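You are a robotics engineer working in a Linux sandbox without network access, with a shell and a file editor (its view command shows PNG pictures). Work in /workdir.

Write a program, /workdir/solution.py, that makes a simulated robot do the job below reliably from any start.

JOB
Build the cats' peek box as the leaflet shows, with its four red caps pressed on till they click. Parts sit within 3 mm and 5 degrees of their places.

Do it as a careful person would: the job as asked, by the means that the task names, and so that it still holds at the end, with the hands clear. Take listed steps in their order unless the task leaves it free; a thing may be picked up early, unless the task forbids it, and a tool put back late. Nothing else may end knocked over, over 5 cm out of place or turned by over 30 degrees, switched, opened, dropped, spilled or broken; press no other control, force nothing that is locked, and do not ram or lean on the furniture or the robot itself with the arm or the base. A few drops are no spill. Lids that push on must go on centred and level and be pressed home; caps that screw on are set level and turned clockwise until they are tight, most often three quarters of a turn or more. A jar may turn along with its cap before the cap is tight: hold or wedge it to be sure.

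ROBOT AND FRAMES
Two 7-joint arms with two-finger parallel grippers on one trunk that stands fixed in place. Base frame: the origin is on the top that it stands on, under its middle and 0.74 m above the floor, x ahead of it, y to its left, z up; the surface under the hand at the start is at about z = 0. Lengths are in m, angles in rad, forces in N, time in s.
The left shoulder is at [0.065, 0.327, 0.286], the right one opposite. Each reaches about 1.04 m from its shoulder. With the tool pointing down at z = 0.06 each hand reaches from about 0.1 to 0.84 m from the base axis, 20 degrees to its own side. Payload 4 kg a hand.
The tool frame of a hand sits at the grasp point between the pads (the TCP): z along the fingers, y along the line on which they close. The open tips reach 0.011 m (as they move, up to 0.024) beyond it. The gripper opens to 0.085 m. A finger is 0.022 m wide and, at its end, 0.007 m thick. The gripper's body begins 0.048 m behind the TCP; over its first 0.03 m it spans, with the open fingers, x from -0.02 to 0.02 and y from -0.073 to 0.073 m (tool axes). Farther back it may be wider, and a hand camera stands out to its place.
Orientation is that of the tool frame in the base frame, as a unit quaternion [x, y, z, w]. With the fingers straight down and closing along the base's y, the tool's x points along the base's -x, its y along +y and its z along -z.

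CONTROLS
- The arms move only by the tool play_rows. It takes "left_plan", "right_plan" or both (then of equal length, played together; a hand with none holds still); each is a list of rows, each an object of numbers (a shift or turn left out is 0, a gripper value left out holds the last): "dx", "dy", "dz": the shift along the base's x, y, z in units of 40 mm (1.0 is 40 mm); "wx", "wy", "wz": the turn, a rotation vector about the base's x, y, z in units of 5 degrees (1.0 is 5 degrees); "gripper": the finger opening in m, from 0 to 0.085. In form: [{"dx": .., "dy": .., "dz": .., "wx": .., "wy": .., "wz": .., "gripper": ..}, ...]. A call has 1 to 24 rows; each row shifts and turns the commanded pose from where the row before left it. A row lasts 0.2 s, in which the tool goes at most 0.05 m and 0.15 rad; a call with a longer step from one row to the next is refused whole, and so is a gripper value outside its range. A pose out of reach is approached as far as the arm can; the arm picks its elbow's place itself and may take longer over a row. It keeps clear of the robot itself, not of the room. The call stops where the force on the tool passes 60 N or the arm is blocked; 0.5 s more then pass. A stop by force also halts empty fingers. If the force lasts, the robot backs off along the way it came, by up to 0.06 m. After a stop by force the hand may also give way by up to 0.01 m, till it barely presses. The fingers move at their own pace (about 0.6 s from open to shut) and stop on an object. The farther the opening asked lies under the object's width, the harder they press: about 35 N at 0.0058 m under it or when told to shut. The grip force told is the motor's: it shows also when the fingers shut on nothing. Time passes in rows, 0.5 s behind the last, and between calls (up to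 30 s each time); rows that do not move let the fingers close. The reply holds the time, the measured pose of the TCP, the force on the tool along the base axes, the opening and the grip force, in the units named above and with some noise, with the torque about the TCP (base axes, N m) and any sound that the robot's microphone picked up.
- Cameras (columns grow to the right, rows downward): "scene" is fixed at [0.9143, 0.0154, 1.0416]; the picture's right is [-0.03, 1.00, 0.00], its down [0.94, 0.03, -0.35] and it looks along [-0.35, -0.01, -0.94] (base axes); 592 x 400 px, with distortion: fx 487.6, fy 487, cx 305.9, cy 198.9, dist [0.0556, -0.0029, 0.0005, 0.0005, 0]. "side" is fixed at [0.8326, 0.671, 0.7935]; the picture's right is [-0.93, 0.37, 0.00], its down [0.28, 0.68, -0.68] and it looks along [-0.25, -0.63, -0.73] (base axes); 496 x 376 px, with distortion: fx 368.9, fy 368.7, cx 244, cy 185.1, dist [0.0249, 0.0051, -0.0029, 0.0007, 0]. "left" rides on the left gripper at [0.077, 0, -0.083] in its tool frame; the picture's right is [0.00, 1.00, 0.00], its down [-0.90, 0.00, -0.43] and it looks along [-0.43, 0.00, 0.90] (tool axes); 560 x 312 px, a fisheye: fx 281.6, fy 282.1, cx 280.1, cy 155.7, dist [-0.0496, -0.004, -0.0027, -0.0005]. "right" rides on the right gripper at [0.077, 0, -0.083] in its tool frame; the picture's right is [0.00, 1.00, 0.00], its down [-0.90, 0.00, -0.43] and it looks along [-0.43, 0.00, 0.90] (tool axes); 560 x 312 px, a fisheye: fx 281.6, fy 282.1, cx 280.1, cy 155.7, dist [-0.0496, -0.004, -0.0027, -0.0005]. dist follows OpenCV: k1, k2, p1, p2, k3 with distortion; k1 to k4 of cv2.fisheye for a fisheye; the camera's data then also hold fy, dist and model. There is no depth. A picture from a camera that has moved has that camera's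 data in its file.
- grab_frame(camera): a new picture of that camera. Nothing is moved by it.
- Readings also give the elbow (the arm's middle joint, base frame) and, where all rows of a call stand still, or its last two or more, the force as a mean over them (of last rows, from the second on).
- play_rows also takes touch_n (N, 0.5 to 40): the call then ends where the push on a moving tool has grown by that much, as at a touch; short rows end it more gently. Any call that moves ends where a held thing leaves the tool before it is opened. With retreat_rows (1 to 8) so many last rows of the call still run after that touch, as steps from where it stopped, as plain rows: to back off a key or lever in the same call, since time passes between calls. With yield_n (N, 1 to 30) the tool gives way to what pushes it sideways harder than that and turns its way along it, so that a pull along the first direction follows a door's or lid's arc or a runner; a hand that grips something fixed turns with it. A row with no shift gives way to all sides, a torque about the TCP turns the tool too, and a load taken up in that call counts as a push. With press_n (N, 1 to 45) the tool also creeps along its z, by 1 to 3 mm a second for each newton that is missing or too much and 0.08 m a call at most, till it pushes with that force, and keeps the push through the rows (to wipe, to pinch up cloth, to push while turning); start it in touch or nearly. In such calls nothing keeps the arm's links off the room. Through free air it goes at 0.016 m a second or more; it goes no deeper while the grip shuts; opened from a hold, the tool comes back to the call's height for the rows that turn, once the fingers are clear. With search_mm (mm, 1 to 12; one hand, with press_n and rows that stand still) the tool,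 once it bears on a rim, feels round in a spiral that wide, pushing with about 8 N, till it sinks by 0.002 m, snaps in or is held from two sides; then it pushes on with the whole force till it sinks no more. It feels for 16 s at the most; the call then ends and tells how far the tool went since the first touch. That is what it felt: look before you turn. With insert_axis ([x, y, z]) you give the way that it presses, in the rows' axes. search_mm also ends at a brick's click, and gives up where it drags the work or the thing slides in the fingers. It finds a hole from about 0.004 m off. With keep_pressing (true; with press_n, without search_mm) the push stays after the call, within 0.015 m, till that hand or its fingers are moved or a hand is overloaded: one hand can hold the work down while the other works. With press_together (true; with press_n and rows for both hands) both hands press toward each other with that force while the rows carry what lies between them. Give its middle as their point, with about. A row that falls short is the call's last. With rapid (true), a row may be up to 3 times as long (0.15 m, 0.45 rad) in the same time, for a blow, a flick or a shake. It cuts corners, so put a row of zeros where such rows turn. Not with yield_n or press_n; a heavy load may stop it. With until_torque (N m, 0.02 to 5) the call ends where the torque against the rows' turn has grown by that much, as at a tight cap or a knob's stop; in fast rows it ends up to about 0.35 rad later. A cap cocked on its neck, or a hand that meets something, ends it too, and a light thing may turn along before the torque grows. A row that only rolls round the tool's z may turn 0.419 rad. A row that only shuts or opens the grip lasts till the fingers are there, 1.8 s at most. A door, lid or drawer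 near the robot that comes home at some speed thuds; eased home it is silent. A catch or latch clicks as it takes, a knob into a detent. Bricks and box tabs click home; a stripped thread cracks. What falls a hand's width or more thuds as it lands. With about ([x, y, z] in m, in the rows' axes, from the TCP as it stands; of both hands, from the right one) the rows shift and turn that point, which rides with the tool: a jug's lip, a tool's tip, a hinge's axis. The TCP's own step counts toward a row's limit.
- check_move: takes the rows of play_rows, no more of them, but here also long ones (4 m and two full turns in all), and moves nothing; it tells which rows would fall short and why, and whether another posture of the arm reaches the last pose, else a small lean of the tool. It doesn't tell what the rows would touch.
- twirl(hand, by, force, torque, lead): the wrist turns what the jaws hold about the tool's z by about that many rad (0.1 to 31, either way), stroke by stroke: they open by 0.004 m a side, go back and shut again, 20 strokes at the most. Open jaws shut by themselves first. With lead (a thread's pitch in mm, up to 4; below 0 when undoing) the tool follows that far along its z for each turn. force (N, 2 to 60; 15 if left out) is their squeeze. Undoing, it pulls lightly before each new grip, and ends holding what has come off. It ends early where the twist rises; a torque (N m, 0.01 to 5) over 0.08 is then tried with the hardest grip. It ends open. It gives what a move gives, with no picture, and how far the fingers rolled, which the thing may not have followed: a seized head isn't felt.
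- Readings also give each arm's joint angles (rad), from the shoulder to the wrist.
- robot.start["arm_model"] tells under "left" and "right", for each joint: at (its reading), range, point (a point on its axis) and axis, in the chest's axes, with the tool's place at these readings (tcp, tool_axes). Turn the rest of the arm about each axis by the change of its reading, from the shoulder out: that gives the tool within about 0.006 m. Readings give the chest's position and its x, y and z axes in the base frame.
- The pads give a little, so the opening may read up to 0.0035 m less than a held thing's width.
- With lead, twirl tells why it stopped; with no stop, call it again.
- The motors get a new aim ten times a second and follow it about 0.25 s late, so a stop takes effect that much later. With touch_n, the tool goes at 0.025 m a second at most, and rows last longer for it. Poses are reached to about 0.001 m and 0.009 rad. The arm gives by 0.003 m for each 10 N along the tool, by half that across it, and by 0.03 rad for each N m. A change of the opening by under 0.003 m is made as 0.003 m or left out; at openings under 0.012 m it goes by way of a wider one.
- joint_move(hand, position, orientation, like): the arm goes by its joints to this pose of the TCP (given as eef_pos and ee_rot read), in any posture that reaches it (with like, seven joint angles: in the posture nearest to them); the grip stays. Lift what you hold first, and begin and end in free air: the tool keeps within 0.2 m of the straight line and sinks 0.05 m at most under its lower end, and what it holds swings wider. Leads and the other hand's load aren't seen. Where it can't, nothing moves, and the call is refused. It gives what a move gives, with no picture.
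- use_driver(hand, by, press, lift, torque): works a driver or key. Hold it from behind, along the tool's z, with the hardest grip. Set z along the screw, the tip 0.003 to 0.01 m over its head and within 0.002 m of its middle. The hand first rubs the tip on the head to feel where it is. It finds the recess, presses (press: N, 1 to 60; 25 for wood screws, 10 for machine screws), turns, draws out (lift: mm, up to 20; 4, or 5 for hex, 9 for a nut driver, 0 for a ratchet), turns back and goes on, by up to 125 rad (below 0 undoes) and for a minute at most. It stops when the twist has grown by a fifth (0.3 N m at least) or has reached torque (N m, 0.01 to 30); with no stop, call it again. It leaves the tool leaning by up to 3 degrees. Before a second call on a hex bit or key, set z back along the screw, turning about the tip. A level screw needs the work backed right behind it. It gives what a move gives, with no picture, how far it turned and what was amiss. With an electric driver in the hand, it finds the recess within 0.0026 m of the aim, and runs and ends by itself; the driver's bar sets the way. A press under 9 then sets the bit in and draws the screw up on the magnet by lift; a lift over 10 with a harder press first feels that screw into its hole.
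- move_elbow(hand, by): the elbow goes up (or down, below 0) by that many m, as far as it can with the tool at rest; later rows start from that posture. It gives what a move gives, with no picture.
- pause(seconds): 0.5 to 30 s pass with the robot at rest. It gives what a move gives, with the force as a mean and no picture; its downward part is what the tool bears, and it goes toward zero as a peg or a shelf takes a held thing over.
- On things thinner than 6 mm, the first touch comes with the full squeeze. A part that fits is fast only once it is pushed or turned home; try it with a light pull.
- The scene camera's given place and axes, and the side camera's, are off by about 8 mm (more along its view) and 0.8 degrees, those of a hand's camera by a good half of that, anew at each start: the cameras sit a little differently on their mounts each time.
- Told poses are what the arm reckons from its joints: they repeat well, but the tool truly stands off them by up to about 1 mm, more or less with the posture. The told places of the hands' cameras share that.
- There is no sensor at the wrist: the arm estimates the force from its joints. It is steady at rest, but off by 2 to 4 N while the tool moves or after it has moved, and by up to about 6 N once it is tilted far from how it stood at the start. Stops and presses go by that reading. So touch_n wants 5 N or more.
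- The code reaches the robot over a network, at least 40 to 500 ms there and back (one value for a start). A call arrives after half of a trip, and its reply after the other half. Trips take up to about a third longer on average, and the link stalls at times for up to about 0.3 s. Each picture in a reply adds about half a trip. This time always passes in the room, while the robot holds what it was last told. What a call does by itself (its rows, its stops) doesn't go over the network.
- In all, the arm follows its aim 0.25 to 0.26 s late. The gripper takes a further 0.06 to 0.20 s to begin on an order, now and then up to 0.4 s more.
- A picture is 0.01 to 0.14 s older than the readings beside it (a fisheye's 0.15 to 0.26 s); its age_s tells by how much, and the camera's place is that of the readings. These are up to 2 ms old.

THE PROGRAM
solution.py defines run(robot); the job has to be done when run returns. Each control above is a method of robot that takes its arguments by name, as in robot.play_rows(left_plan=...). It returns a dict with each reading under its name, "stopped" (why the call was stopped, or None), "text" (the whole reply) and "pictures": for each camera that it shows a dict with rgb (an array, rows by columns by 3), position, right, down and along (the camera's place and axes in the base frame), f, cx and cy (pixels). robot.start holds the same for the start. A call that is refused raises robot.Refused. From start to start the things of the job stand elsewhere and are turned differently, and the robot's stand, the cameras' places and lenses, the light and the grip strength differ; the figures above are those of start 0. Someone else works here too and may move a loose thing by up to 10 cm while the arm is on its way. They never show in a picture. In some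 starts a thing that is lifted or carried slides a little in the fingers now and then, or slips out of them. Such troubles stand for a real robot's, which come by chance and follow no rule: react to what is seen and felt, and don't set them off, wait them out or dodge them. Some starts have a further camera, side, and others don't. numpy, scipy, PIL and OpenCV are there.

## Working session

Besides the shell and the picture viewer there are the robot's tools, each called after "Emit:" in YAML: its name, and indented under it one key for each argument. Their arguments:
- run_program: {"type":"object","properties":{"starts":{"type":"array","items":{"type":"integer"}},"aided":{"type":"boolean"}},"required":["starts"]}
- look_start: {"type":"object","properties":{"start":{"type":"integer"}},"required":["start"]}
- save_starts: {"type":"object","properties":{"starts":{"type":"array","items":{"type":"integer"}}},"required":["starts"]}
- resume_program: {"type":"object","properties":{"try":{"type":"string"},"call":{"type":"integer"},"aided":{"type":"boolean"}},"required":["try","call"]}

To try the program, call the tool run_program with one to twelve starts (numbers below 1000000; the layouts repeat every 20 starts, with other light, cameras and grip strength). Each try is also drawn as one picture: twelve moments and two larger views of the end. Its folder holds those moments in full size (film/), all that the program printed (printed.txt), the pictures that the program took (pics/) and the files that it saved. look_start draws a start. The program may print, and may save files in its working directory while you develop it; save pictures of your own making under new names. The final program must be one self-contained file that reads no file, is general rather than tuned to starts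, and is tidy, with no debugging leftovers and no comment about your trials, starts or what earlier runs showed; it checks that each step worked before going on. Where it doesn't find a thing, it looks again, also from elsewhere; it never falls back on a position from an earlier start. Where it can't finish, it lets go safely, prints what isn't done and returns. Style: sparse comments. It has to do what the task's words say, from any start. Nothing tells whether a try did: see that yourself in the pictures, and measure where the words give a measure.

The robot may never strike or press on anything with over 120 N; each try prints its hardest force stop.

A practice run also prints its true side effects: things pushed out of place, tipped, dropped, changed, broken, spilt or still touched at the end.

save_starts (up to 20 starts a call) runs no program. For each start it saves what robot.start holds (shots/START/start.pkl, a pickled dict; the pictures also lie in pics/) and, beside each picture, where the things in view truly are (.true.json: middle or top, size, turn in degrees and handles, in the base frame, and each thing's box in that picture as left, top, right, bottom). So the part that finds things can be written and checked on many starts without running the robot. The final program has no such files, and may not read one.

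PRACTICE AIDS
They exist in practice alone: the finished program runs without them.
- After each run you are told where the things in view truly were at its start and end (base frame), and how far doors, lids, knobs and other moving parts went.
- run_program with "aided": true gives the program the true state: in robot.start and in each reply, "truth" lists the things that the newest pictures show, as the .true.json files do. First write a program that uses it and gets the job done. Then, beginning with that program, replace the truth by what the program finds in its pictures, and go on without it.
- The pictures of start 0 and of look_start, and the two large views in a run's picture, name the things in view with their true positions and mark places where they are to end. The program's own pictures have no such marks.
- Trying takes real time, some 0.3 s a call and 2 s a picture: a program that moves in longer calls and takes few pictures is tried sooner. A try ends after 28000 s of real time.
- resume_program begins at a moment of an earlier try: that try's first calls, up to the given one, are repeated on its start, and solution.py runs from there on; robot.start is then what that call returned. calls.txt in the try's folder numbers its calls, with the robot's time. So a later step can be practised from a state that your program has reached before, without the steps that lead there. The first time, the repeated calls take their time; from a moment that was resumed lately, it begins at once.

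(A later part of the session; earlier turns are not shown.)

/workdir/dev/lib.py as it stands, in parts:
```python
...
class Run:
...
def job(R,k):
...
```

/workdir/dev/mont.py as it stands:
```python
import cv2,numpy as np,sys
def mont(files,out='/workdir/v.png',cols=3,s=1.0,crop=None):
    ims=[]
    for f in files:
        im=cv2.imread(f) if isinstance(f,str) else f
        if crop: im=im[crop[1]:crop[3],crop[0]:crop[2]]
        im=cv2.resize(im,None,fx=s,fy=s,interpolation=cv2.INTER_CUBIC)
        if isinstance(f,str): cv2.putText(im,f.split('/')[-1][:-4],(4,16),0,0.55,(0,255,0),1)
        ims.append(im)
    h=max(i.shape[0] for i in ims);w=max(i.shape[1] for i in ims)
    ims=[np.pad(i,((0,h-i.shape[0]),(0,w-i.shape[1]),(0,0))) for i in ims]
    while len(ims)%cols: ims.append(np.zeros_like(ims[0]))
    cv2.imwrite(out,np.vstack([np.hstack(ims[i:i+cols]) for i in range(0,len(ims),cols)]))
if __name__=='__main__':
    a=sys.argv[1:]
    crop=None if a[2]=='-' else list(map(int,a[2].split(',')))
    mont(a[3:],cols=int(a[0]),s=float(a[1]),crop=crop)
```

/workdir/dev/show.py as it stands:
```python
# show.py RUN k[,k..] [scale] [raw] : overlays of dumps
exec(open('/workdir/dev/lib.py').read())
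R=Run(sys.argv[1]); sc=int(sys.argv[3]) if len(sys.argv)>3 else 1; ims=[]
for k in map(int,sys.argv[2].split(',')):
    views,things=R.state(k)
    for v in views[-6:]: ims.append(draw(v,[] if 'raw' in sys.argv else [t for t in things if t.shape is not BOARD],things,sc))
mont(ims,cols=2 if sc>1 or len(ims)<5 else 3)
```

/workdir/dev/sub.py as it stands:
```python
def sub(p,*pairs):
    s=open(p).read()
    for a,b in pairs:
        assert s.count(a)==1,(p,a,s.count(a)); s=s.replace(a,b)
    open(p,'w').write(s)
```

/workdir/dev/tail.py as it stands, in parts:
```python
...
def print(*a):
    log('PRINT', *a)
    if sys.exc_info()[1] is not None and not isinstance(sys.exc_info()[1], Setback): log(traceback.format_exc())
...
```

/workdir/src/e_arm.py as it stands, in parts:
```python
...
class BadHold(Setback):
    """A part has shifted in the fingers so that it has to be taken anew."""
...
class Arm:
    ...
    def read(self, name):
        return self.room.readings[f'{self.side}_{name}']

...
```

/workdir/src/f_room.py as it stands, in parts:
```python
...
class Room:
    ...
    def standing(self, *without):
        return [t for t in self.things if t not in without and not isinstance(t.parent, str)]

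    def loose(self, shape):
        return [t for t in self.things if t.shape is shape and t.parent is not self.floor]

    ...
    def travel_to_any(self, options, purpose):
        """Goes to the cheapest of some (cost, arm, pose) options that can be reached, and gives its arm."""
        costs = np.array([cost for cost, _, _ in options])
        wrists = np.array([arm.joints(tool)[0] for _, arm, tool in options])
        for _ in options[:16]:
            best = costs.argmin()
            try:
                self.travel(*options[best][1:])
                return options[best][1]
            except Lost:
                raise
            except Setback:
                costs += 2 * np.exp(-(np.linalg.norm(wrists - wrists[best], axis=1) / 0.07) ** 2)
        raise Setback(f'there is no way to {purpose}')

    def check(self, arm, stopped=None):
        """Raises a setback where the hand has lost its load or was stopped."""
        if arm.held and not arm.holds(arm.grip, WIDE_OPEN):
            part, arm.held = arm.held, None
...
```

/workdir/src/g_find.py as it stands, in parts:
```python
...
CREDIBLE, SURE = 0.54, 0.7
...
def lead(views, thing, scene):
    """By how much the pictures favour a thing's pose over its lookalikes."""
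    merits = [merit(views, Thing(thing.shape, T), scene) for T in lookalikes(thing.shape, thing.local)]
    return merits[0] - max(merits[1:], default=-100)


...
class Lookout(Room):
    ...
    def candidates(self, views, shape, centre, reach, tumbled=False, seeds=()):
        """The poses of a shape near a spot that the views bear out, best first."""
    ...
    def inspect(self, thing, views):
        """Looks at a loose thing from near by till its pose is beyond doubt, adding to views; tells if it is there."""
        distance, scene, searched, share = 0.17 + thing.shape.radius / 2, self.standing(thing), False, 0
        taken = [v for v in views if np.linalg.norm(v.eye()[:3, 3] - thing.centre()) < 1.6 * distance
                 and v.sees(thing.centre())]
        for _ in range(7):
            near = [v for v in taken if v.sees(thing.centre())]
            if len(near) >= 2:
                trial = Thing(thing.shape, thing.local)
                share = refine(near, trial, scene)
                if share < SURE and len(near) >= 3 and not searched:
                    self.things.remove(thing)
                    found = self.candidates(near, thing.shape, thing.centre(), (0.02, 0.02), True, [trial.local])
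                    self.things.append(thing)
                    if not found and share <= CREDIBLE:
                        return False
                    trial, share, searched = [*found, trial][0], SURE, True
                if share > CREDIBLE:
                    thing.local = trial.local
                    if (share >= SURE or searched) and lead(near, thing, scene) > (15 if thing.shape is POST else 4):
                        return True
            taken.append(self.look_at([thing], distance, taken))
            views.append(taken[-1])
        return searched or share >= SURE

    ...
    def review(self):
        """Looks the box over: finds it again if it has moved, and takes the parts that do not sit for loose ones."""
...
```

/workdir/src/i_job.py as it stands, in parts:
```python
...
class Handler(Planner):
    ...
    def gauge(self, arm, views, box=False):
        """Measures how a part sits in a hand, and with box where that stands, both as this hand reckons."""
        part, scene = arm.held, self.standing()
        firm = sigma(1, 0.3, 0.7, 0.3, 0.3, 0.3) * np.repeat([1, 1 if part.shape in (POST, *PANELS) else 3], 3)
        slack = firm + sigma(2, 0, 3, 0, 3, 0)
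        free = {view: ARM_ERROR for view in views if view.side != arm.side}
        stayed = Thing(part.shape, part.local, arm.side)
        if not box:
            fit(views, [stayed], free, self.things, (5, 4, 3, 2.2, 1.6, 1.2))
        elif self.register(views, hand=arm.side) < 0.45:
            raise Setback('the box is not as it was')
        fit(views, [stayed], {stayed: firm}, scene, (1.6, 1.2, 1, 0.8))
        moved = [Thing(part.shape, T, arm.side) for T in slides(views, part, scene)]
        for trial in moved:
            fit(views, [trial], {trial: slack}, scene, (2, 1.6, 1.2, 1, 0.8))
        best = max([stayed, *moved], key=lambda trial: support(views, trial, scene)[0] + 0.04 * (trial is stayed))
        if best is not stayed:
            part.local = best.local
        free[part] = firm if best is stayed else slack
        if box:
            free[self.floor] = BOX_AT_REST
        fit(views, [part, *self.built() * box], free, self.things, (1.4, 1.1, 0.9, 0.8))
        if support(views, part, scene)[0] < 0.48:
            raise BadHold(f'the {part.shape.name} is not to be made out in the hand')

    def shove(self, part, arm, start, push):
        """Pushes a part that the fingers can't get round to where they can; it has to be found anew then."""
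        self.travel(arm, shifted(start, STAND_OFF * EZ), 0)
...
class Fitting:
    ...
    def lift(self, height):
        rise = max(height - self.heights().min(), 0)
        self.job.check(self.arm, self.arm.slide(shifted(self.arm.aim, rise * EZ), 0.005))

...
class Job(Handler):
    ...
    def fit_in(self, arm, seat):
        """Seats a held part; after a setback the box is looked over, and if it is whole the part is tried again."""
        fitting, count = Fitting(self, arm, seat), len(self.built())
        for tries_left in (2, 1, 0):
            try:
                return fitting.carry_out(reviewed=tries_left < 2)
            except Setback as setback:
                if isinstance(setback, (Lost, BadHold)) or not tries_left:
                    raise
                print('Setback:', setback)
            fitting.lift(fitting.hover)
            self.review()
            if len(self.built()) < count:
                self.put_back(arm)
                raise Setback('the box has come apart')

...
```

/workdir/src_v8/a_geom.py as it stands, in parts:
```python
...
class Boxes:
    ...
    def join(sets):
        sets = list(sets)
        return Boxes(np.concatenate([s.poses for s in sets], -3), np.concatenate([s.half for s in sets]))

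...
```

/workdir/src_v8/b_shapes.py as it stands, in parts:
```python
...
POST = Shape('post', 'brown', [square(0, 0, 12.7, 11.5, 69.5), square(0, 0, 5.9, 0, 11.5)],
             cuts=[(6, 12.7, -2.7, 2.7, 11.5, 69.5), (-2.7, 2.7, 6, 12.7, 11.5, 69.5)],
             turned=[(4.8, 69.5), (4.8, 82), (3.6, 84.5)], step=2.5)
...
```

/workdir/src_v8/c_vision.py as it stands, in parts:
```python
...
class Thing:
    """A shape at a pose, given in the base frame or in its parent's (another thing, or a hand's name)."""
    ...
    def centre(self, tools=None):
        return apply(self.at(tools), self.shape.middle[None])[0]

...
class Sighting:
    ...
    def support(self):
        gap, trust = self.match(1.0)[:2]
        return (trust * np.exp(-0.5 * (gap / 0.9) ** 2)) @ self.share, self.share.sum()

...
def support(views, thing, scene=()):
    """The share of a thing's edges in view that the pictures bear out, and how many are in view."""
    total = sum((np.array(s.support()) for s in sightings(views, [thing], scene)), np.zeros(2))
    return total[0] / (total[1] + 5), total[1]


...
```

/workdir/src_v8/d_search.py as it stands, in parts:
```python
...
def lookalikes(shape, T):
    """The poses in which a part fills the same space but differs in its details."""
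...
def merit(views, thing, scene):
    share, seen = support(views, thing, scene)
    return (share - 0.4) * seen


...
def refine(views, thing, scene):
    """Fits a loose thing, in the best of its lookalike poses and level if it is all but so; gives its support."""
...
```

```bash
cd /workdir && cat src/d_search.py; awk -F'[][ ]' '$2>=40 && $2<=300' runs/043_start366/log.txt | grep  "post" | grep -v sits | cut -c1-220
```

```text
# ---------------------------------------------------------------- searching

ANYHOW = sigma(6, 6, 6, 8, 8, 8)
RANDOM = np.random.default_rng(1)


class ColourField:
    """How well each spot in a block of space agrees with a colour in all the views that show it."""

    def __init__(self, views, colour, lo, hi, solids, cell=0.006):
        self.lo, self.cell = np.array(lo, float), cell
        axes = [np.arange(a, b, cell, dtype=np.float32) for a, b in zip(lo, hi)]
        self.spots = np.stack(np.meshgrid(*axes, indexing='ij'), -1)
        total, count = np.zeros((2, *self.spots.shape[:-1]), np.float32)
        for view in views:
            at = view.cells(view.project(self.spots))
            total += (view.tint(colour) * view.open_sight())[at]
            count += view.open_sight()[at]
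        self.value = total / (count + 0.4)
        likely = self.value > 0.3
        self.value[likely] *= solids.distance(self.spots[likely]) > 0

    def at(self, points):
        index = np.moveaxis((points - self.lo) / self.cell, -1, 0)
        return ndimage.map_coordinates(self.value, index, order=1, mode='nearest')

    def draw(self, count):
        weight = np.maximum(self.value.ravel().astype(float) - 0.35, 1e-4) ** 2
        spots = self.spots.reshape(-1, 3)[RANDOM.choice(len(weight), count, p=weight / weight.sum())]
        return spots + RANDOM.uniform(-0.5, 0.5, (count, 3)) * self.cell


class EdgeField:
    """The edges in some views that known things do not account for."""

    def __init__(self, views, scene):
        self.views, self.maps = views, {}
        known = {view: np.zeros((*view.size[::-1], 8), np.uint8) for view in views}
        for s in sightings(views, scene, scene):
            uv, normal, _, length = s.image()
            run = normal[:, ::-1] * (-1, 1)
            for way, side in itertools.product((-0.33, 0, 0.33), (-1, 0, 1)):
                at = s.view.cells(uv + run * (length * way * s.thing.shape.step / MM)[:, None])
                known[s.view][(*at, (heading(run) + side) % 8)] = 1
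        for view in views:
            taken = cv2.dilate(known[view], np.ones((5, 5))) > 0
            for blur in (2.0, 1.0):
                self.maps[view, blur] = np.where(taken, np.int8(0), view.edge_map(blur))

    def scores(self, shape, poses, blur, points):
        """Edge support of each pose; it takes support in every direction to score well."""
        which = np.random.default_rng(0).permutation(np.flatnonzero(shape.kind != HOLLOW))[:points]
        group = abs(shape.along[which]).argmax(1)
        total, count = np.zeros((2, len(poses) * 3))
        back = inv(poses)
        for view in self.views:
            eye = view.eye()
            near = np.flatnonzero(view.shows(view.project(middle(shape, poses)), -30))
            k, n = np.nonzero(shape.facing(back[near, :3, :3] @ eye[:3, 3] + back[near, :3, 3], which))
            T = (inv(eye) @ poses[near]).astype(np.float32)
            q = apply(T, shape.points[which].astype(np.float32))[k, n]
            uv = view.pixels(q)
            run = view.pixels(q + (shape.along[which] @ np.swapaxes(T[:, :3, :3], 1, 2))[k, n] * MM) - uv
            at, slot = view.cells(uv), near[k] * 3 + group[n]
            weight = view.open_sight()[at] * np.hypot(run[:, 0], run[:, 1])
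            total += np.bincount(slot, self.maps[view, blur][(*at, heading(run))] * weight, len(total))
            count += np.bincount(slot, weight, len(total))
        total, count = total.reshape(-1, 3) / 120, count.reshape(-1, 3)
        overall = total.sum(1) / (count.sum(1) + 20)
        return (overall + ((total + 8 * overall[:, None]) / (count + 8)).min(1)) * (1 + blur) / 2


def heading(run):
    return np.round(np.arctan2(run[:, 1], run[:, 0]) * 8 / math.pi).astype(int) % 8


def resting_turns(shape):
    """The ways in which a part can stand or lie by itself on a level top."""
    if shape in (FLOOR, LID, BOARD):
        return [np.eye(3)]
    lying = [turn(EX, 90), turn(EX, -90)]
    if shape is POST:
        return [np.eye(3), np.eye(3), *lying, turn(EY, 90), turn(EY, -90)]
    return [np.eye(3), turn(EX, 180), *lying]


def lowest(shape, R):
    if shape is CAP:
        r, z = shape.profile.T
        return (R[..., 2, 2, None] * z - np.hypot(R[..., 2, 0], R[..., 2, 1])[..., None] * r).min(-1)
    return (R[..., 2, :] @ shape.hull.corners().reshape(-1, 3).T).min(-1)


def placed(shape, middles, R):
    return pose(middles - R @ shape.middle, R)


def middle(shape, poses):
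    return poses[..., :3, 3] + poses[..., :3, :3] @ shape.middle


def distinct(shape, poses, scores, count, room):
    """The best poses whose extents differ by more than room."""
    order = np.argsort(-scores)
    ends = (poses[:, :3, :3] * (shape.hi - shape.middle))[order]
    spread = np.einsum('nij,nkj->nik', ends, ends).reshape(-1, 9) / shape.radius
    marks, chosen = np.c_[middle(shape, poses)[order], spread * 0.6], []
    left = np.ones(len(order), bool)
    while left.any() and len(chosen) < count:
        chosen.append(left.argmax())
        left &= np.linalg.norm(marks - marks[chosen[-1]], axis=1) > room
    return order[chosen]


def search(views, shape, centre, reach, scene, tumbled=False, count=8):
    """Likely poses of a shape whose middle is within reach (x, y) of a centre, resting level unless tumbled."""
    span = np.r_[np.array(reach) + shape.radius, 0]
    solids, edges = Boxes.join(t.shape.core.at(t.at()) for t in scene), EdgeField(views, scene)
    top = 0.125 if tumbled else 0.095
    field = ColourField(views, shape.colour, centre * (1, 1, 0) - span + 0.002 * EZ,
                        centre * (1, 1, 0) + span + top * EZ, solids)

    def tint(poses):
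        return np.minimum(field.at(apply(poses, shape.filling)).mean(-1), 0.75)

    def score(poses, blur, points):
        parts = np.array_split(poses, len(poses) // 1500 + 1)
        return np.concatenate([edges.scores(shape, part, blur, points) for part in parts]) + 0.6 * tint(poses)

    ground, drawn = Relief(solids), []
    for _ in range(8 if tumbled else 4):
        draws = 20000
        if tumbled:
            R = Rotation.random(draws, RANDOM).as_matrix()
        else:
            rests = np.array(resting_turns(shape))
            R = rot(RANDOM.uniform(0, 2 * math.pi, (draws, 1)) * EZ) @ rests[RANDOM.integers(len(rests), size=draws)]
        seen_at = shape.filling[RANDOM.integers(len(shape.filling), size=draws)] - shape.middle
        poses = placed(shape, field.draw(draws) - np.einsum('nij,nj->ni', R, seen_at), R)
        if not tumbled:
            poses[:, 2, 3] = np.quantile(ground.at(apply(poses, shape.filling)), 0.9, axis=1) - lowest(shape, R)
        poses = poses[(poses[:, 2, 3] + lowest(shape, R) > -0.004)
                      & (abs(middle(shape, poses) - centre)[:, :2] < reach).all(1)]
        liking = tint(poses) + RANDOM.uniform(0, 0.1, len(poses))
        if len(poses):
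            drawn.append(poses[liking >= max(np.sort(liking)[-4000:][0], liking.max() - 0.35)])
    if not drawn:
        return []
    poses = np.concatenate(drawn)
    scores = score(poses, 2.0, 50)
    for kept, size, blur in ((120, 4, 2.0), (70, 3, 2.0), (50, 2.5, 1.0), (30, 2, 1.0), (20, 1.5, 1.0), (14, 1, 1.0)):
        poses = np.repeat(poses[distinct(shape, poses, scores, kept, 0.009)], 24, 0)
        freedom = np.ones(6) if tumbled or size < 2.2 else np.array([1, 1, 0, 0, 0, 1])
        jolt = RANDOM.normal(size=(len(poses), 6)) * freedom * size * MM * RANDOM.uniform(0.3, 1.3, (len(poses), 1))
        jolt[::24] = 0
        poses = placed(shape, middle(shape, poses) + jolt[:, :3],
                       rot(jolt[:, 3:] * 1.5 / shape.radius) @ poses[:, :3, :3])
        scores = score(poses, blur, 90)
    return list(poses[distinct(shape, poses, scores, count, 0.014)])


def slides(views, part, scene):
    """The likeliest poses of a held part that may have slid and swung between the pads, or spun on its knob."""
    shape, edges, poses = part.shape, EdgeField(views, scene), part.local[None]
    for copies, size, blur, kept, room in ((3000, 1, 2.0, 30, 0.004), (40, 0.25, 1.0, 5, 0.002)):
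        poses = np.repeat(poses, copies, 0)
        jolts = RANDOM.normal(size=(len(poses), 7)) * RANDOM.uniform(0.05, 1, (len(poses), 1)) * size
        slips = jolts[:, :6] * sigma(7, 0.3, 9, 0.3, 16, 0.3)
        spins = jolts[:, 6:] * EZ * math.radians(8) * (shape is LID)
        poses = pose(slips[:, :3], rot(slips[:, 3:])) @ poses @ pose(R=rot(spins))
        scores = edges.scores(shape, views[0].tools[part.parent] @ poses, blur, 120)
        poses = poses[distinct(shape, poses, scores, kept, room)]
    return poses


def lookalikes(shape, T):
    """The poses in which a part fills the same space but differs in its details."""
    if shape is POST:
        about = np.array([0, 0, 0.0405])
        turns = [turn(EX, flip) @ turn(EZ, 90 * k) for flip in (0, 180) for k in range(4)]
    elif shape is CAP:
        about = shape.middle
        turns = [turn(EZ, 360 * k / count) @ turn(EX, 30 * ring)
                 for ring, count in enumerate((1, 6, 10, 12, 10, 6, 1)) for k in range(count)]
    else:
        about = shape.middle
        turns = [np.eye(3)] + [turn(EX, 180)] * (shape in (LONG_DIVIDER, SHORT_DIVIDER))
    return [T @ pose(about - R @ about, R) for R in turns]


def merit(views, thing, scene):
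    share, seen = support(views, thing, scene)
    return (share - 0.4) * seen


def levelled(shape, T, within):
    """The pose with its slight tilt taken out, if that is under so many degrees."""
    up = max((R[2] for R in resting_turns(shape)), key=lambda up: T[2, :3] @ up)
    if shape is CAP and abs(T[2, 2]) < 0.7:
        up = unit(T[2, :3] * (1, 1, 0))
    if T[2, :3] @ up < math.cos(math.radians(within)):
        return None
    return placed(shape, middle(shape, T), swing(T[:3, :3] @ up, EZ) @ T[:3, :3])


def refine(views, thing, scene):
    """Fits a loose thing, in the best of its lookalike poses and level if it is all but so; gives its support."""
    shape = thing.shape
    fit(views, [thing], {thing: ANYHOW}, scene, (2.5, 1.8, 1.3, 1))
    if support(views, thing, scene)[0] < 0.35:
        return 0
    trials = [Thing(shape, T) for T in lookalikes(shape, thing.local)]
    trials = sorted(trials, key=lambda trial: -merit(views, trial, scene))[:4]
    for trial in trials:
        fit(views, [trial], {trial: ANYHOW}, scene, (1.6, 1.3, 1, 0.8))
    thing.local = max(trials, key=lambda trial: merit(views, trial, scene)).local
    level = levelled(shape, thing.local, max(1.2, 0.12 / shape.radius))
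    if level is not None:
        thing.local = level
        fit(views, [thing], {thing: sigma(3, 3, 3, 0.05, 0.05, 4)}, scene, (1.3, 1, 0.8))
    return support(views, thing, scene)[0]
[77 171] cand post [((0.73), [635, -58, 53]), ((0.69), [693, -375, 13]), ((0.75), [582, -325, 42]), ((0.7), [644, -371, 14])] #9
[77 171]     post [635 -58  11] z[0. 0. 1.] yaw-180
[77 171]     post [ 688 -333   13] z[ 0.11 -0.99  0.01] yaw179
[77 171]     post [ 582 -325    0] z[-0.  0.  1.] yaw-101
[77 171]     post [ 638 -329   14] z[ 0.14 -0.99  0.  ] yaw-172
[161 367] == add post #28
[166 376] check right hand would fall short: row 10, 11, 12, 13, 14, 15, 16, 17, 18, 19 (row 10: joint 5, 7 at its end (1 is at the shoulder); short by 0.025 m and 0.209 rad; another posture of the arm reaches the last p
[173 403] inspect post True +2 0.75 27 [635 -58  11] z[-0. -0.  1.] yaw179 true[0.4 0.5 0. ] yaw180.0 tilt0 #29
[179 417] inspect post True +2 0.76 16 [ 688 -333   14] z[ 0.11 -0.99  0.  ] yaw157 true[ 0.5  0.6 -0.5] yaw-174.0 tilt90 #30
[186 434] inspect post True +2 0.72 41 [ 582 -325    0] z[0. 0. 1.] yaw-102 true[ 0.3  0.3 -0.1] yaw-102.0 tilt0 #31
[186 434] cand post [((0.66), [645, -371, 13]), ((0.66), [645, -371, 13]), ((0.66), [644, -371, 13])] #32
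[186 434] inspect post True +0 0.66 22 [ 639 -329   13] z[ 0.14 -0.99  0.  ] yaw-172 true[ 0.5  0.6 -0.2] yaw-172.0 tilt90 #33
[186 434] PLAN post 0.0 [635 -58  11] z[-0. -0.  1.] yaw179 seat [97. 67.  5.] right [ 0  0 66] z[ 0.  0. -1.] yaw-90 lean 0 0 cpu 0.8 #34
[211 494] THREAD post 12 tries 1
[218 504] == add post #40
[218 504] PLAN post 0.0 [ 582 -325    0] z[0. 0. 1.] yaw-102 seat [ 97. -67.   5.] right [ 0  0 66] z[ 0.  0. -1.] yaw90 lean 0 0 cpu 0.4 #41
[242 556] THREAD post 12 tries 1
[249 567] == add post #47
[249 567] PLAN post 4.39 [ 688 -333   14] z[ 0.11 -0.99  0.  ] yaw157 seat [-97.  67.   5.] right [20  0 28] z[-1.  0. -0.] yaw180 left [ 0  0 66] z[ 0.  0. -1.] yaw90 lean 0 0 cpu 0.8 #48
[258 588] PRINT Setback: the fingers missed the post
[271 615] == add post #54
[281 638] cand post [((0.56), [696, -401, 14])] #55
[295 676] inspect post True +7 0.53 13 [ 701 -442   14] z[-0.12  0.99 -0.  ] yaw-173 true[  2.2 -14.5  -0.5] yaw-173.0 tilt90 #56
[295 676] cand post [((0.67), [644, -371, 13]), ((0.67), [644, -371, 13]), ((0.67), [644, -371, 13])] #57
[295 676] inspect post True +0 0.67 36 [ 639 -329   13] z[ 0.14 -0.99  0.  ] yaw-172 true[ 0.6  0.6 -0.3] yaw-172.0 tilt90 #58
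[295 676] PLAN post 3.83 [ 639 -329   13] z[ 0.14 -0.99  0.  ] yaw-172 seat [-97. -67.   5.] right [  0 -20  28] z[ 0.  1. -0.] yaw-90 left [ 0  0 66] z[ 0.  0. -1.] yaw-0 lean 0 0 cpu 0.9 #59
```

```bash
cd /workdir && python dev/show.py 043_start366 70,71 2 && cat > /tmp/a.py <<'E'
exec(open('/workdir/dev/lib.py').read())
R=Run('043_start366')
for k in (70,71,72,73,82,83):
    J,views=job(R,k); a=next(a for a in J.arms if a.held); p=a.held
    print(k,[(t['centre'],t['yaw'],t['tilt']) for t in R.D[k]['truth'] if 'post' in t['name'] and 'cap' not in t['name']])
    print([round(merit(views,Thing(POST,T,a.side),J.standing())) for T in lookalikes(POST,p.local)])
E
python /tmp/a.py
```

```text
70 [([0.433, 0.033, 0.057], 0.0, 0), ([0.569, 0.229, 0.072], -91.0, 179), ([0.433, 0.227, 0.057], -90.0, 0), ([0.567, 0.033, 0.057], 90.0, 0)]
[68, 64, 32, 36, 52, 48, 79, 82]
71 [([0.433, 0.033, 0.057], 0.0, 0), ([0.567, 0.228, 0.074], -90.0, 180), ([0.433, 0.227, 0.057], -90.0, 0), ([0.567, 0.033, 0.057], 90.0, 0)]
[72, 62, 31, 41, 60, 51, 79, 89]
72 [([0.433, 0.033, 0.057], 0.0, 0), ([0.566, 0.228, 0.057], -90.0, 179), ([0.433, 0.227, 0.057], -90.0, 0), ([0.567, 0.033, 0.057], 90.0, 0)]
[69, 63, 34, 40, 54, 46, 73, 81]
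73 [([0.433, 0.033, 0.057], 0.0, 0), ([0.566, 0.228, 0.056], -90.0, 180), ([0.433, 0.227, 0.057], -90.0, 0), ([0.567, 0.033, 0.057], 90.0, 0)]
[70, 64, 33, 40, 49, 42, 69, 77]
82 [([0.434, 0.034, 0.057], 0.0, 0), ([0.569, 0.228, 0.082], -91.0, 180), ([0.434, 0.228, 0.057], -90.0, 0), ([0.568, 0.033, 0.057], 90.0, 0)]
[82, 62, 35, 54, 71, 54, 83, 100]
83 [([0.434, 0.034, 0.057], 0.0, 0), ([0.567, 0.228, 0.073], -91.0, 180), ([0.434, 0.228, 0.057], -90.0, 0), ([0.568, 0.033, 0.057], 90.0, 0)]
[77, 61, 30, 45, 66, 51, 82, 97]
```

View /workdir/v.png

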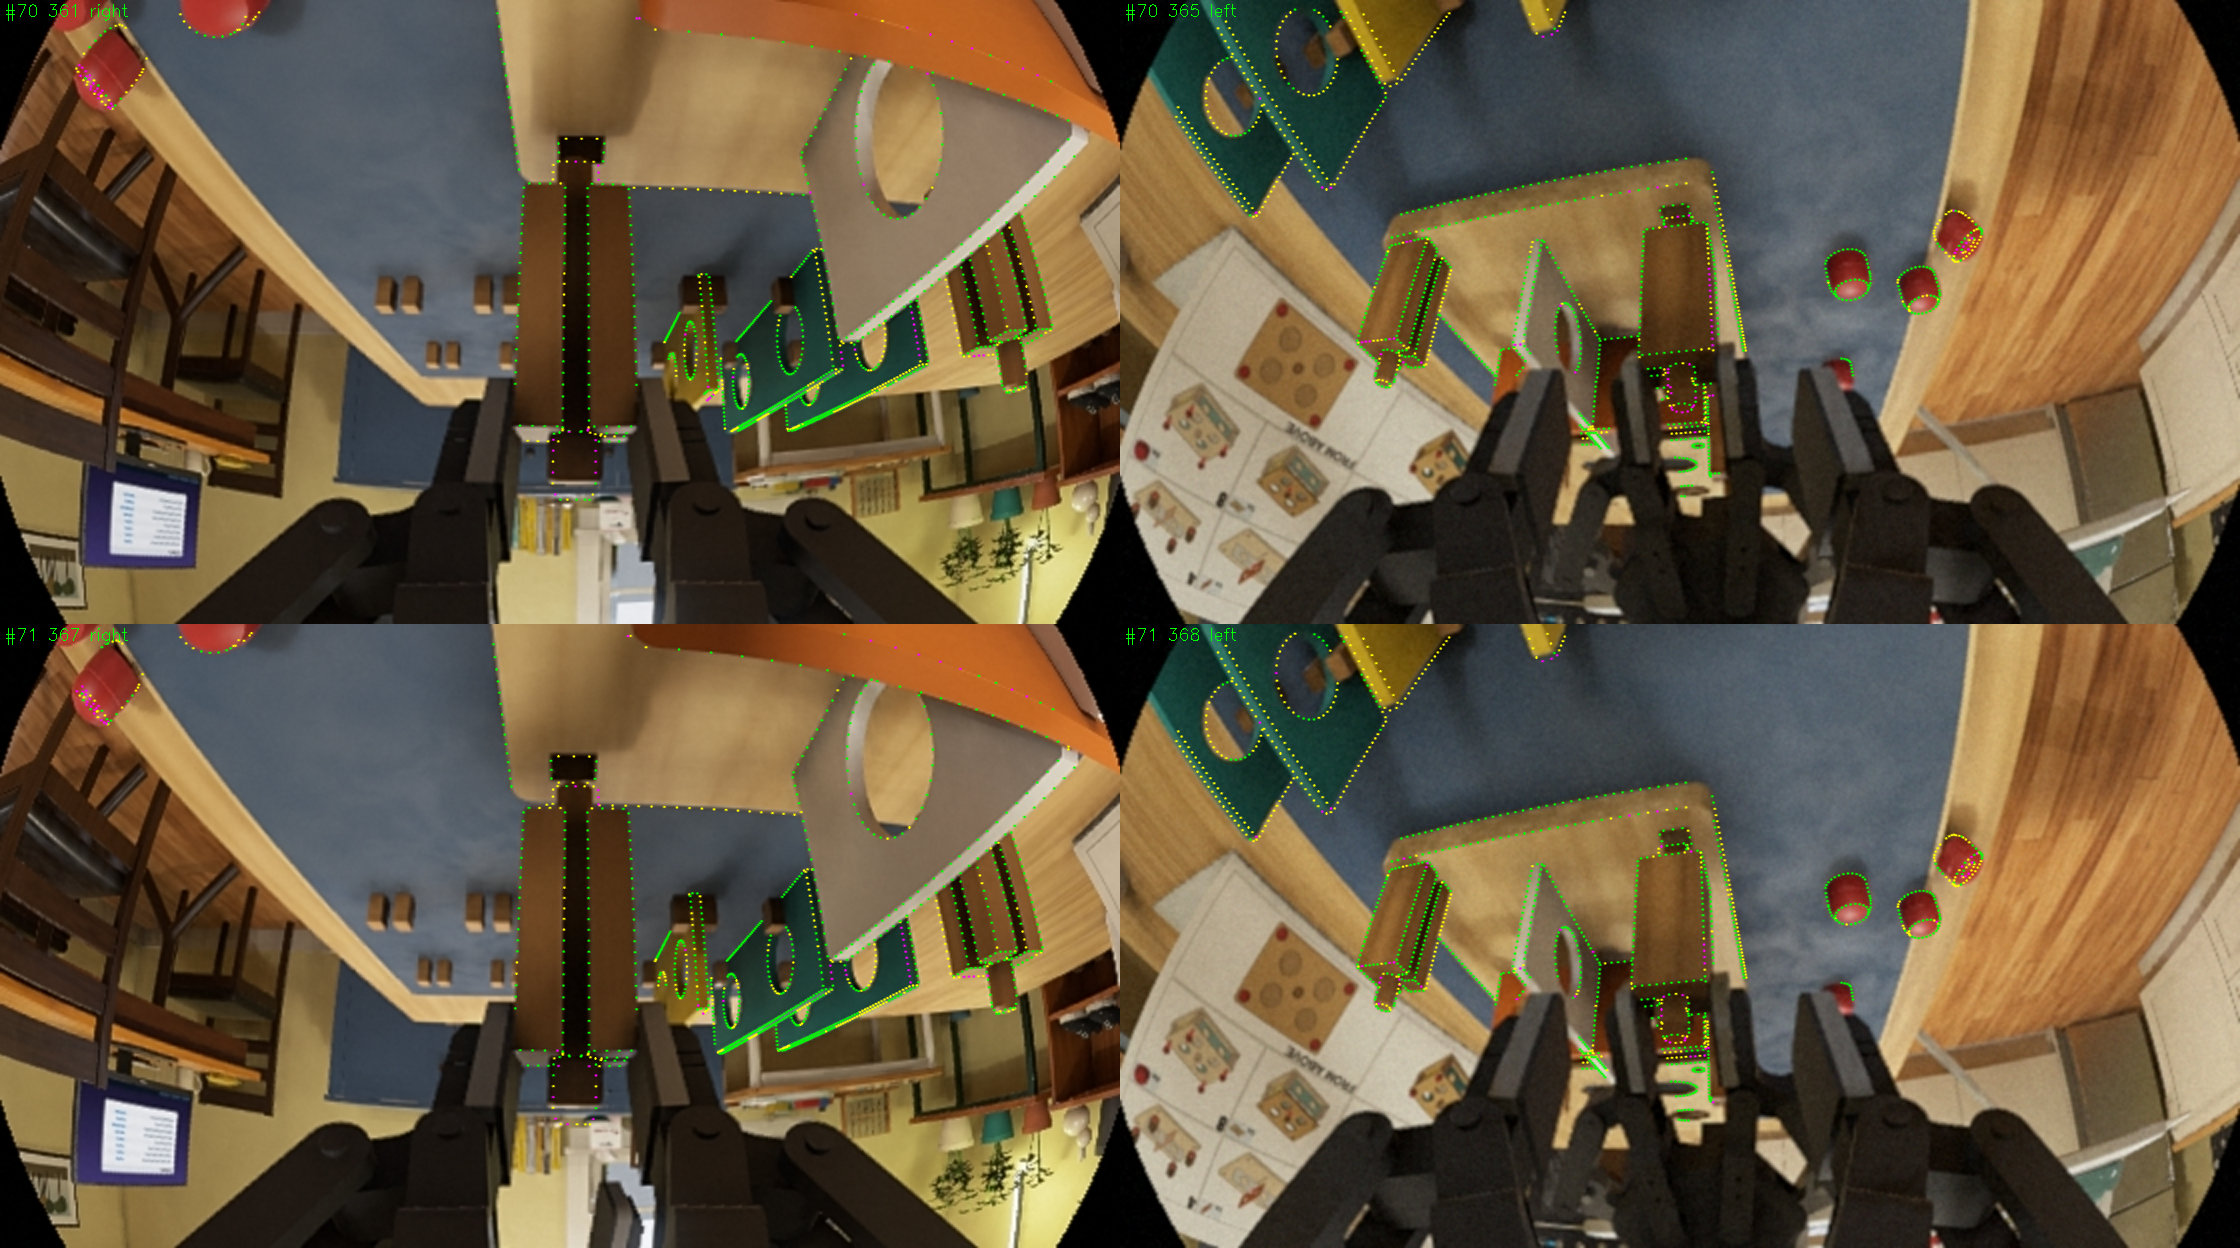

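```bash
cd /workdir && nproc && cat > /tmp/a.py <<'E'
exec(open('/workdir/dev/lib.py').read())
name=sys.argv[1]
R=Run(name); out=[]; last=-100
for k,d in R.D.items():
    if d['tag']=='plan': last=k; cnt=0
    if d['tag']!='gauge': continue
    held=[t for t in d['things'] if t[2] in('left','right')]
    if not held or held[0][0] not in('post','long divider','short divider'): continue
    cnt+=1
    if cnt>4: continue
    J,views=job(R,k); a=next(a for a in J.arms if a.held); p=a.held
    m=[merit(views,Thing(p.shape,T,a.side),J.standing()) for T in lookalikes(p.shape,p.local)]
    out.append(('|' if cnt==1 else '')+f'{p.shape.name[0] if cnt==1 else ""}{round(m[0]-max(m[1:]))}')
print(name,' '.join(out))
E
ls runs | grep -E "^(037|038|043)" | xargs -P 4 -n1 python /tmp/a.py
```

```text
2
037_start341 |l7 6 0 |s17 18 15 6 |p7 6 7 8 |p7 9 7 6 |p11 14 12 11 |p6 8 6 7
037_start340 |l12 8 6 |s11 12 9 6 |p6 7 8 8 |p10 9 10 9 |p8 7 7 6 |p3 3 3 4
037_start343 |l7 6 0 |s15 16 15 11 |p8 8 9 9 |p7 9 7 7 |p13 13 11 9 |p11 11 9 10
037_start342 |l8 8 7 7 |s12 12 8 7 |p6 6 7 6 |p7 7 5 5 |p12 10 9 9 |p4 5 3 4 |p11 11 10 10
037_start345 |l7 5 3 |s15 13 12 5 |p7 7 7 6 |p9 4 7 8 |p9 6 8 7 |p9 12 6 6
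037_start344 |l7 5 3 |s14 15 13 8 |p8 7 7 7 |p12 9 11 9 |p9 8 6 8 |p9 8 8 8
037_start346 |l6 5 5 |s15 15 15 10 |p5 6 7 7 |p11 10 8 7 |p15 13 8 7 |p11 12 12 11
037_start347 |l5 4 1 |s15 16 13 6 |p7 7 7 7 |p7 8 6 6 |p6 7 6 6 |p10 10 9 10
037_start348 |l6 6 4 |s14 13 9 6 |p7 9 9 8 |p12 11 11 11 |p2 |p10 10 9 5 |p11 13 17 17
037_start349 |l7 5 3 |s11 13 12 7 |p9 9 9 8 |p11 10 9 9 |p10 9 8 9 |p6 8 8 9
038_start350 |l10 12 9 |s8 |l8 8 8 |s14 14 12 12 |p13 11 12 12 |p10 8 9 9 |p6 7 6 7 |p10 5 6 5
038_start351 |l10 7 3 |s13 12 9 7 |p7 7 8 9 |p7 8 8 8 |p8 7 8 8 |p9 13 3 5
038_start353 |l10 9 6 |s13 |l6 5 4
038_start352 |l8 9 7 |l6 5 4 |s13 12 9 6 |p11 14 13 13 |p5 3 6 5 |p8 7 7 8 |p8 4 5 2
038_start355 |l11 7 6 |s11 12 10 6 |p9 8 6 7 |p11 11 10 9 |p7 7 6 7 |p11 12 4 6
038_start354 |l7 8 6 |s13 |l6 3 1 |l5 4 2 |s16 16 13 7 |p5 5 4 5 |p8 6 4 7 |p8 7 5 7 |p7 8 7 8
038_start356 |l7 3 1 |s13 14 12 8 |p4 5 6 7 |p8 8 9 7 |p9 9 9 9 |p14 15 10 11 |p0 1 13 13 |p13 17 10 10
038_start358 |l9 10 9 7 |s12 13 11 8 |p9 8 8 9 |p7 6 8 7 |p10 10 10 8 |p11 11 3 4
038_start357 |l9 10 6 |l8 12 9 |s14 16 14 7 |p5 7 8 6 |p8 8 8 8 |p5 5 6 5 |p10 8 7 5
038_start359 |l8 8 8 |s13 12 10 8 |p4 8 8 7 |p8 10 8 8 |p9 8 10 9 |p6 8 6 7
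043_start360 |l9 10 6 |s13 13 11 5 |p13 12 13 12 |p12 9 10 9 |p4 8 6 6 |p6 6 7 7
043_start361 |l12 12 5 |s13 13 12 5 |p7 8 8 8 |p4 4 7 6 |p16 16 9 10 |p11 12 11 9
043_start362 |l8 8 6 |s13 11 10 6 |p5 6 6 7 |p13 12 14 13 |p11 10 10 9 |p9 9 9 8
043_start363 |l8 6 4 |s11 12 8 7 |p7 7 8 8 |p7 4 4 5 |p10 12 11 10 |p8 6 5 6
043_start364 |l9 10 7 |s12 12 9 8 |p4 5 5 5 |p7 9 8 9 |p8 8 7 8 |p9 9 5 5
043_start365 |l11 11 8 7 |s13 12 10 8 |p9 8 8 8 |p11 9 9 10 |p9 7 8 8 |p9 12 8 8
043_start367 |l10 9 7 |s13 13 12 4 |p9 9 7 7 |p8 6 5 6 |p8 7 8 8 |p10 10 9 9
043_start366 |l6 7 5 |s17 17 15 10 |p10 9 8 9 |p5 6 6 7 |p12 13 6 6 |p-15 -17 -12 -7 |p14 11 11 11
043_start368 |l7 10 9 |s11 11 8 6 |p6 8 8 6 |p13 10 9 9 |p10 11 10 10 |p9 11 6 4
043_start369 |l6 6 5 |s13 11 9 6 |p6 6 5 6 |p8 6 4 4 |p4 2 4 6 |p6 7 5 6
```

```bash
cd /workdir && cp -r src src_v9 && cat > /tmp/a.py <<'E'
exec(open('/workdir/dev/lib.py').read())
R=Run('043_start366')
J,views=job(R,56); t=min(J.loose(POST),key=lambda t:np.linalg.norm(t.centre()-(0.7,-0.4,0)))
J.things.remove(t); print(len(views))
for n in range(3,8):
    trial=Thing(POST,t.local); sh=refine(views[:n],trial,J.standing())
    f=J.candidates(views[:n],POST,t.centre(),(0.02,0.02),True,[trial.local])
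    print(n,round(sh,2),[(round(support(views[:n],x,J.standing())[0],2),x.centre()*1000,x.local[:3,2]) for x in f[:2]])
E
python /tmp/a.py
cat > /tmp/b.py <<'E'
exec(open('/workdir/dev/lib.py').read())
name=sys.argv[1]
R=Run(name); out=[]; last=-100
for k,d in R.D.items():
    if d['tag']=='plan': last=k; cnt=0
    if d['tag']!='gauge': continue
    held=[t for t in d['things'] if t[2] in('left','right')]
    if not held or held[0][0] not in('cap',): continue
    cnt+=1
    J,views=job(R,k); a=next(a for a in J.arms if a.held); p=a.held
    m=[merit(views,Thing(p.shape,T,a.side),J.standing()) for T in lookalikes(p.shape,p.local)]
    out.append(('|' if cnt==1 else '')+f'{p.shape.name[0] if cnt==1 else ""}{round(m[0]-max(m[1:]))}')
print(name,' '.join(out))
E
ls runs | grep -E "^(043)" | xargs -P 2 -n1 python /tmp/b.py
```

```text
7
3 0.56 [(np.float64(0.76), array([ 697.61, -414.84,   13.54]), array([ 0.13, -0.99,  0.  ])), (np.float64(0.76), array([ 697.61, -414.84,   13.54]), array([ 0.13, -0.99,  0.  ]))]
4 0.53 [(np.float64(0.66), array([ 697.61, -414.84,   13.53]), array([ 0.12, -0.99,  0.  ]))]
5 0.54 [(np.float64(0.68), array([ 697.6 , -414.84,   13.3 ]), array([ 0.12, -0.99,  0.  ])), (np.float64(0.68), array([ 697.61, -414.85,   13.3 ]), array([ 0.12, -0.99,  0.  ]))]
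6 0.53 [(np.float64(0.68), array([ 697.63, -414.87,   13.27]), array([ 0.12, -0.99,  0.  ])), (np.float64(0.68), array([ 697.63, -414.87,   13.26]), array([ 0.12, -0.99,  0.  ]))]
7 0.53 [(np.float64(0.7), array([ 697.68, -414.93,   13.19]), array([ 0.12, -0.99,  0.  ])), (np.float64(0.7), array([ 697.68, -414.93,   13.18]), array([ 0.12, -0.99,  0.  ]))]
043_start360 |c11 11 11 |c12 15 15 |c11 14 12 |c15 17 15
043_start361 |c10 9 12 |c10 12 10 |c1 |c12 9 7 |c25 27 11 10 10
043_start362 |c12 13 13 |c20 18 17 |c14 13 15 |c14 13 12
043_start363 |c11 13 17 |c10 10 11 |c8 13 14 |c17 14 16
043_start364 |c11 6 8 |c4 6 5 |c12 13 12 |c10 9 10
043_start365 |c6 8 8 |c12 10 10 |c13 9 11 |c11 8 9
043_start366 |c14 14 16 |c12 12 12 |c8 10 7 |c17 19 18
043_start367 |c9 10 10 |c8 11 10 |c5 5 5 |c6 7 8
043_start368 |c9 13 14 |c11 9 13 |c9 7 11 |c9 10 8
043_start369 |c9 10 11 |c12 12 13 |c8 11 9 |c17 21 8 10 12
```

```bash
cd /workdir && cat > /tmp/a.py <<'E'
exec(open('dev/sub.py').read())
sub('src/g_find.py',
("merit(views, Thing(thing.shape, T), scene) for T in lookalikes(thing.shape, thing.local)]",
 "merit(views, Thing(thing.shape, T, thing.parent), scene) for T in lookalikes(thing.shape, thing.local)]"),
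("if share < SURE and len(near) >= 3 and not searched:","if share <= (CREDIBLE if searched else SURE) and len(near) >= 3:"))
sub('src/i_job.py',
("""            raise BadHold(f'the {part.shape.name} is not to be made out in the hand')
""","""            raise BadHold(f'the {part.shape.name} is not to be made out in the hand')
        if lead(views, part, scene) < -6:
            raise BadHold(f'the {part.shape.name} is held the wrong way round')
"""),
("""            except Setback as setback:
                if isinstance(setback, (Lost, BadHold)) or not tries_left:
                    raise
                print('Setback:', setback)
            fitting.lift(fitting.hover)
            self.review()
""","""            except Lost:
                raise
            except Setback as setback:
                fitting.lift(fitting.hover)
                if isinstance(setback, BadHold) or not tries_left:
                    raise
                print('Setback:', setback)
            self.review()
"""))
E
python /tmp/a.py && ./mk.sh && grep -n "lead" src/*.py; awk 'length>120' src/*.py; grep -n "short wall" runs/043_start360/log.txt | cut -c1-200 | head -20;  grep -n -B12 -A6 "not to be made" runs/043_start361/log.txt | cut -c1-220
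```

```text
src/a_geom.py:152:        """Least separation from the boxes of other (below 0: overlap), for each leading index."""
src/g_find.py:41:def lead(views, thing, scene):
src/g_find.py:178:                    if (share >= SURE or searched) and lead(near, thing, scene) > (15 if thing.shape is POST else 4):
src/g_find.py:225:        return ((share - CREDIBLE) * seen > -5 and lead(views, trial, scene) > -10
src/i_job.py:113:        if lead(views, part, scene) < -6:
src/i_job.py:413:        """Notes a hand's pose where it leads to a setback, so that the next plan prefers another."""
7:[81 154] cand short wall [((0.82), [505, 354, 39]), ((0.79), [555, 354, 39])] #5
19:[81 154]     short wall [505 354  10] z[0. 0. 1.] yaw-90
20:[81 154]     short wall [555 354  10] z[0. 0. 1.] yaw-90
206:[417 720] == add short wall #90
207:[424 732] inspect short wall True +2 0.88 265 [504 354  10] z[ 0. -0.  1.] yaw-90 true[0.5 1.  0.3] yaw90.0 tilt0 #91
208:[428 738] inspect short wall True +1 0.86 327 [554 354  10] z[ 0. -0.  1.] yaw-90 true[0.6 1.  0.5] yaw90.0 tilt0 #92
209:[428 738] PLAN short wall 0.09 [504 354  10] z[ 0. -0.  1.] yaw-90 seat [97.  0. 16.] left [-30   0  63] z[ 0.  0. -1.] yaw180 lean 0 0 cpu 0.7 #93
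219:[454 782] THREAD short wall 73 tries 1
230:[468 798] THREAD short wall 58 tries 1
234:[475 806] sits short wall True [ 0.2 -0.2  0.5 -0.2 -0.2 -0.3] misfit 0.9 [  0.77 202.18] lead 175 true[0.7 0.4 0.7] yaw0.0 tilt0 #102
235:[475 806] == add short wall #103
236:[475 806] PLAN short wall 0.09 [554 354  10] z[ 0. -0.  1.] yaw-90 seat [-97.   0.  16.] left [-30   0  63] z[ 0.  0. -1.] yaw180 lean 0 0 cpu 0.2 #104
246:[496 837] THREAD short wall 73 tries 1
281:[538 884] THREAD short wall 58 tries 5
286:[545 891] sits short wall True [-0.2 -0.3  0.2 -0.1 -0.2 -0. ] misfit 0.7 [  0.71 193.8 ] lead 160 true[-0.1  0.6  0.4] yaw0.0 tilt0 #121
289:[561 926] sits short wall True [ 0.5  0.2  0.2  0.2 -0.1 -0.2] misfit 0.7 [  0.79 448.32] lead 277 true[-0.3  0.5  0.2] yaw0.0 tilt0 #123
290:[561 926] sits short wall True [-0.4 -0.4  0.2 -0.2 -0.1 -0. ] misfit 0.7 [  0.78 388.55] lead 247 true[-1.3  0.5  0.3] yaw0.0 tilt0 #124
348-[684 1222]     play_rows stopped in row 14 (right hand): touch
349-[684 1222]    press at [-0.   1.  21.7] [0.1, 0.6, 2.6] stopped in row 14 (right hand): the force on the tool change
350-[685 1224]     play_rows heard: snap
351-[685 1224]    press at [ 1.8  1.7 20.1] [-5.9, -1.2, 25.9] None
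352-[686 1226]    press at [-0.4  0.9 53.5] [-0.2, -0.3, -1.4] None
353-[687 1228]    press at [-0.5  0.9 53.2] [-0.2, -0.3, -1.4] None
354-[687 1228] == add cap #154
355-[687 1228] PLAN cap 0.92 [648 -10  10] z[-0. -0.  1.] yaw-142 seat [ 97. -67.  80.] right [ 0  0 31] z[ 0.  0. -1.] yaw120 lean 0 0 cpu 1.6 #155
356-[692 1238] take right err [ 0.23 -0.52  0.32  0.   -0.05  0.05] true[1.3 0.1 1.2] yaw90.0 tilt0
357-[693 1239]    width 0.0228 36.0 [-0.2, -0.7, 1.1]
358-[698 1248]     move_elbow {'hand': 'left', 'by': 0.02879592576578227} [0.3992, 0.424, 0.517]
359-[702 1254] gauge [0.29 0.24 0.72] inhand [ 8.5  0.  -3.7  0.1  0.8 -0.1] floor [-0.9 -1.6 -0.7  0. ] obs [-0.2 -1.1 -1.7] err [ 9.4  1.2 31.7 -0.2 -0.5 -0.1] #156
360:[702 1254] PRINT Setback: the cap is not to be made out in the hand
361-[702 1254] == set_down  #157
362-[702 1254] PLAN cap 0.78 [357 -68  10] z[-0.01  0.    1.  ] yaw-120 seat [-97. -67.  80.] left [ 0  0 31] z[ 0.  0. -1.] yaw180 lean 1 0 cpu 1.4 #158
363-[705 1263]     play_rows stopped in row 9 (right hand): touch
364-[707 1266] == review  #159
365-[723 1300] register 0.73 [ 1.1  0.8  0.8 -0. ]
366-[723 1300] sits cap True [ 0.3  0.2  0.3 -0.1 -0.2 -0. ] misfit 0.4 [  0.73 112.44] lead 31 true[-0.1 -0.3  0.8] yaw10.0 tilt0 #160
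```

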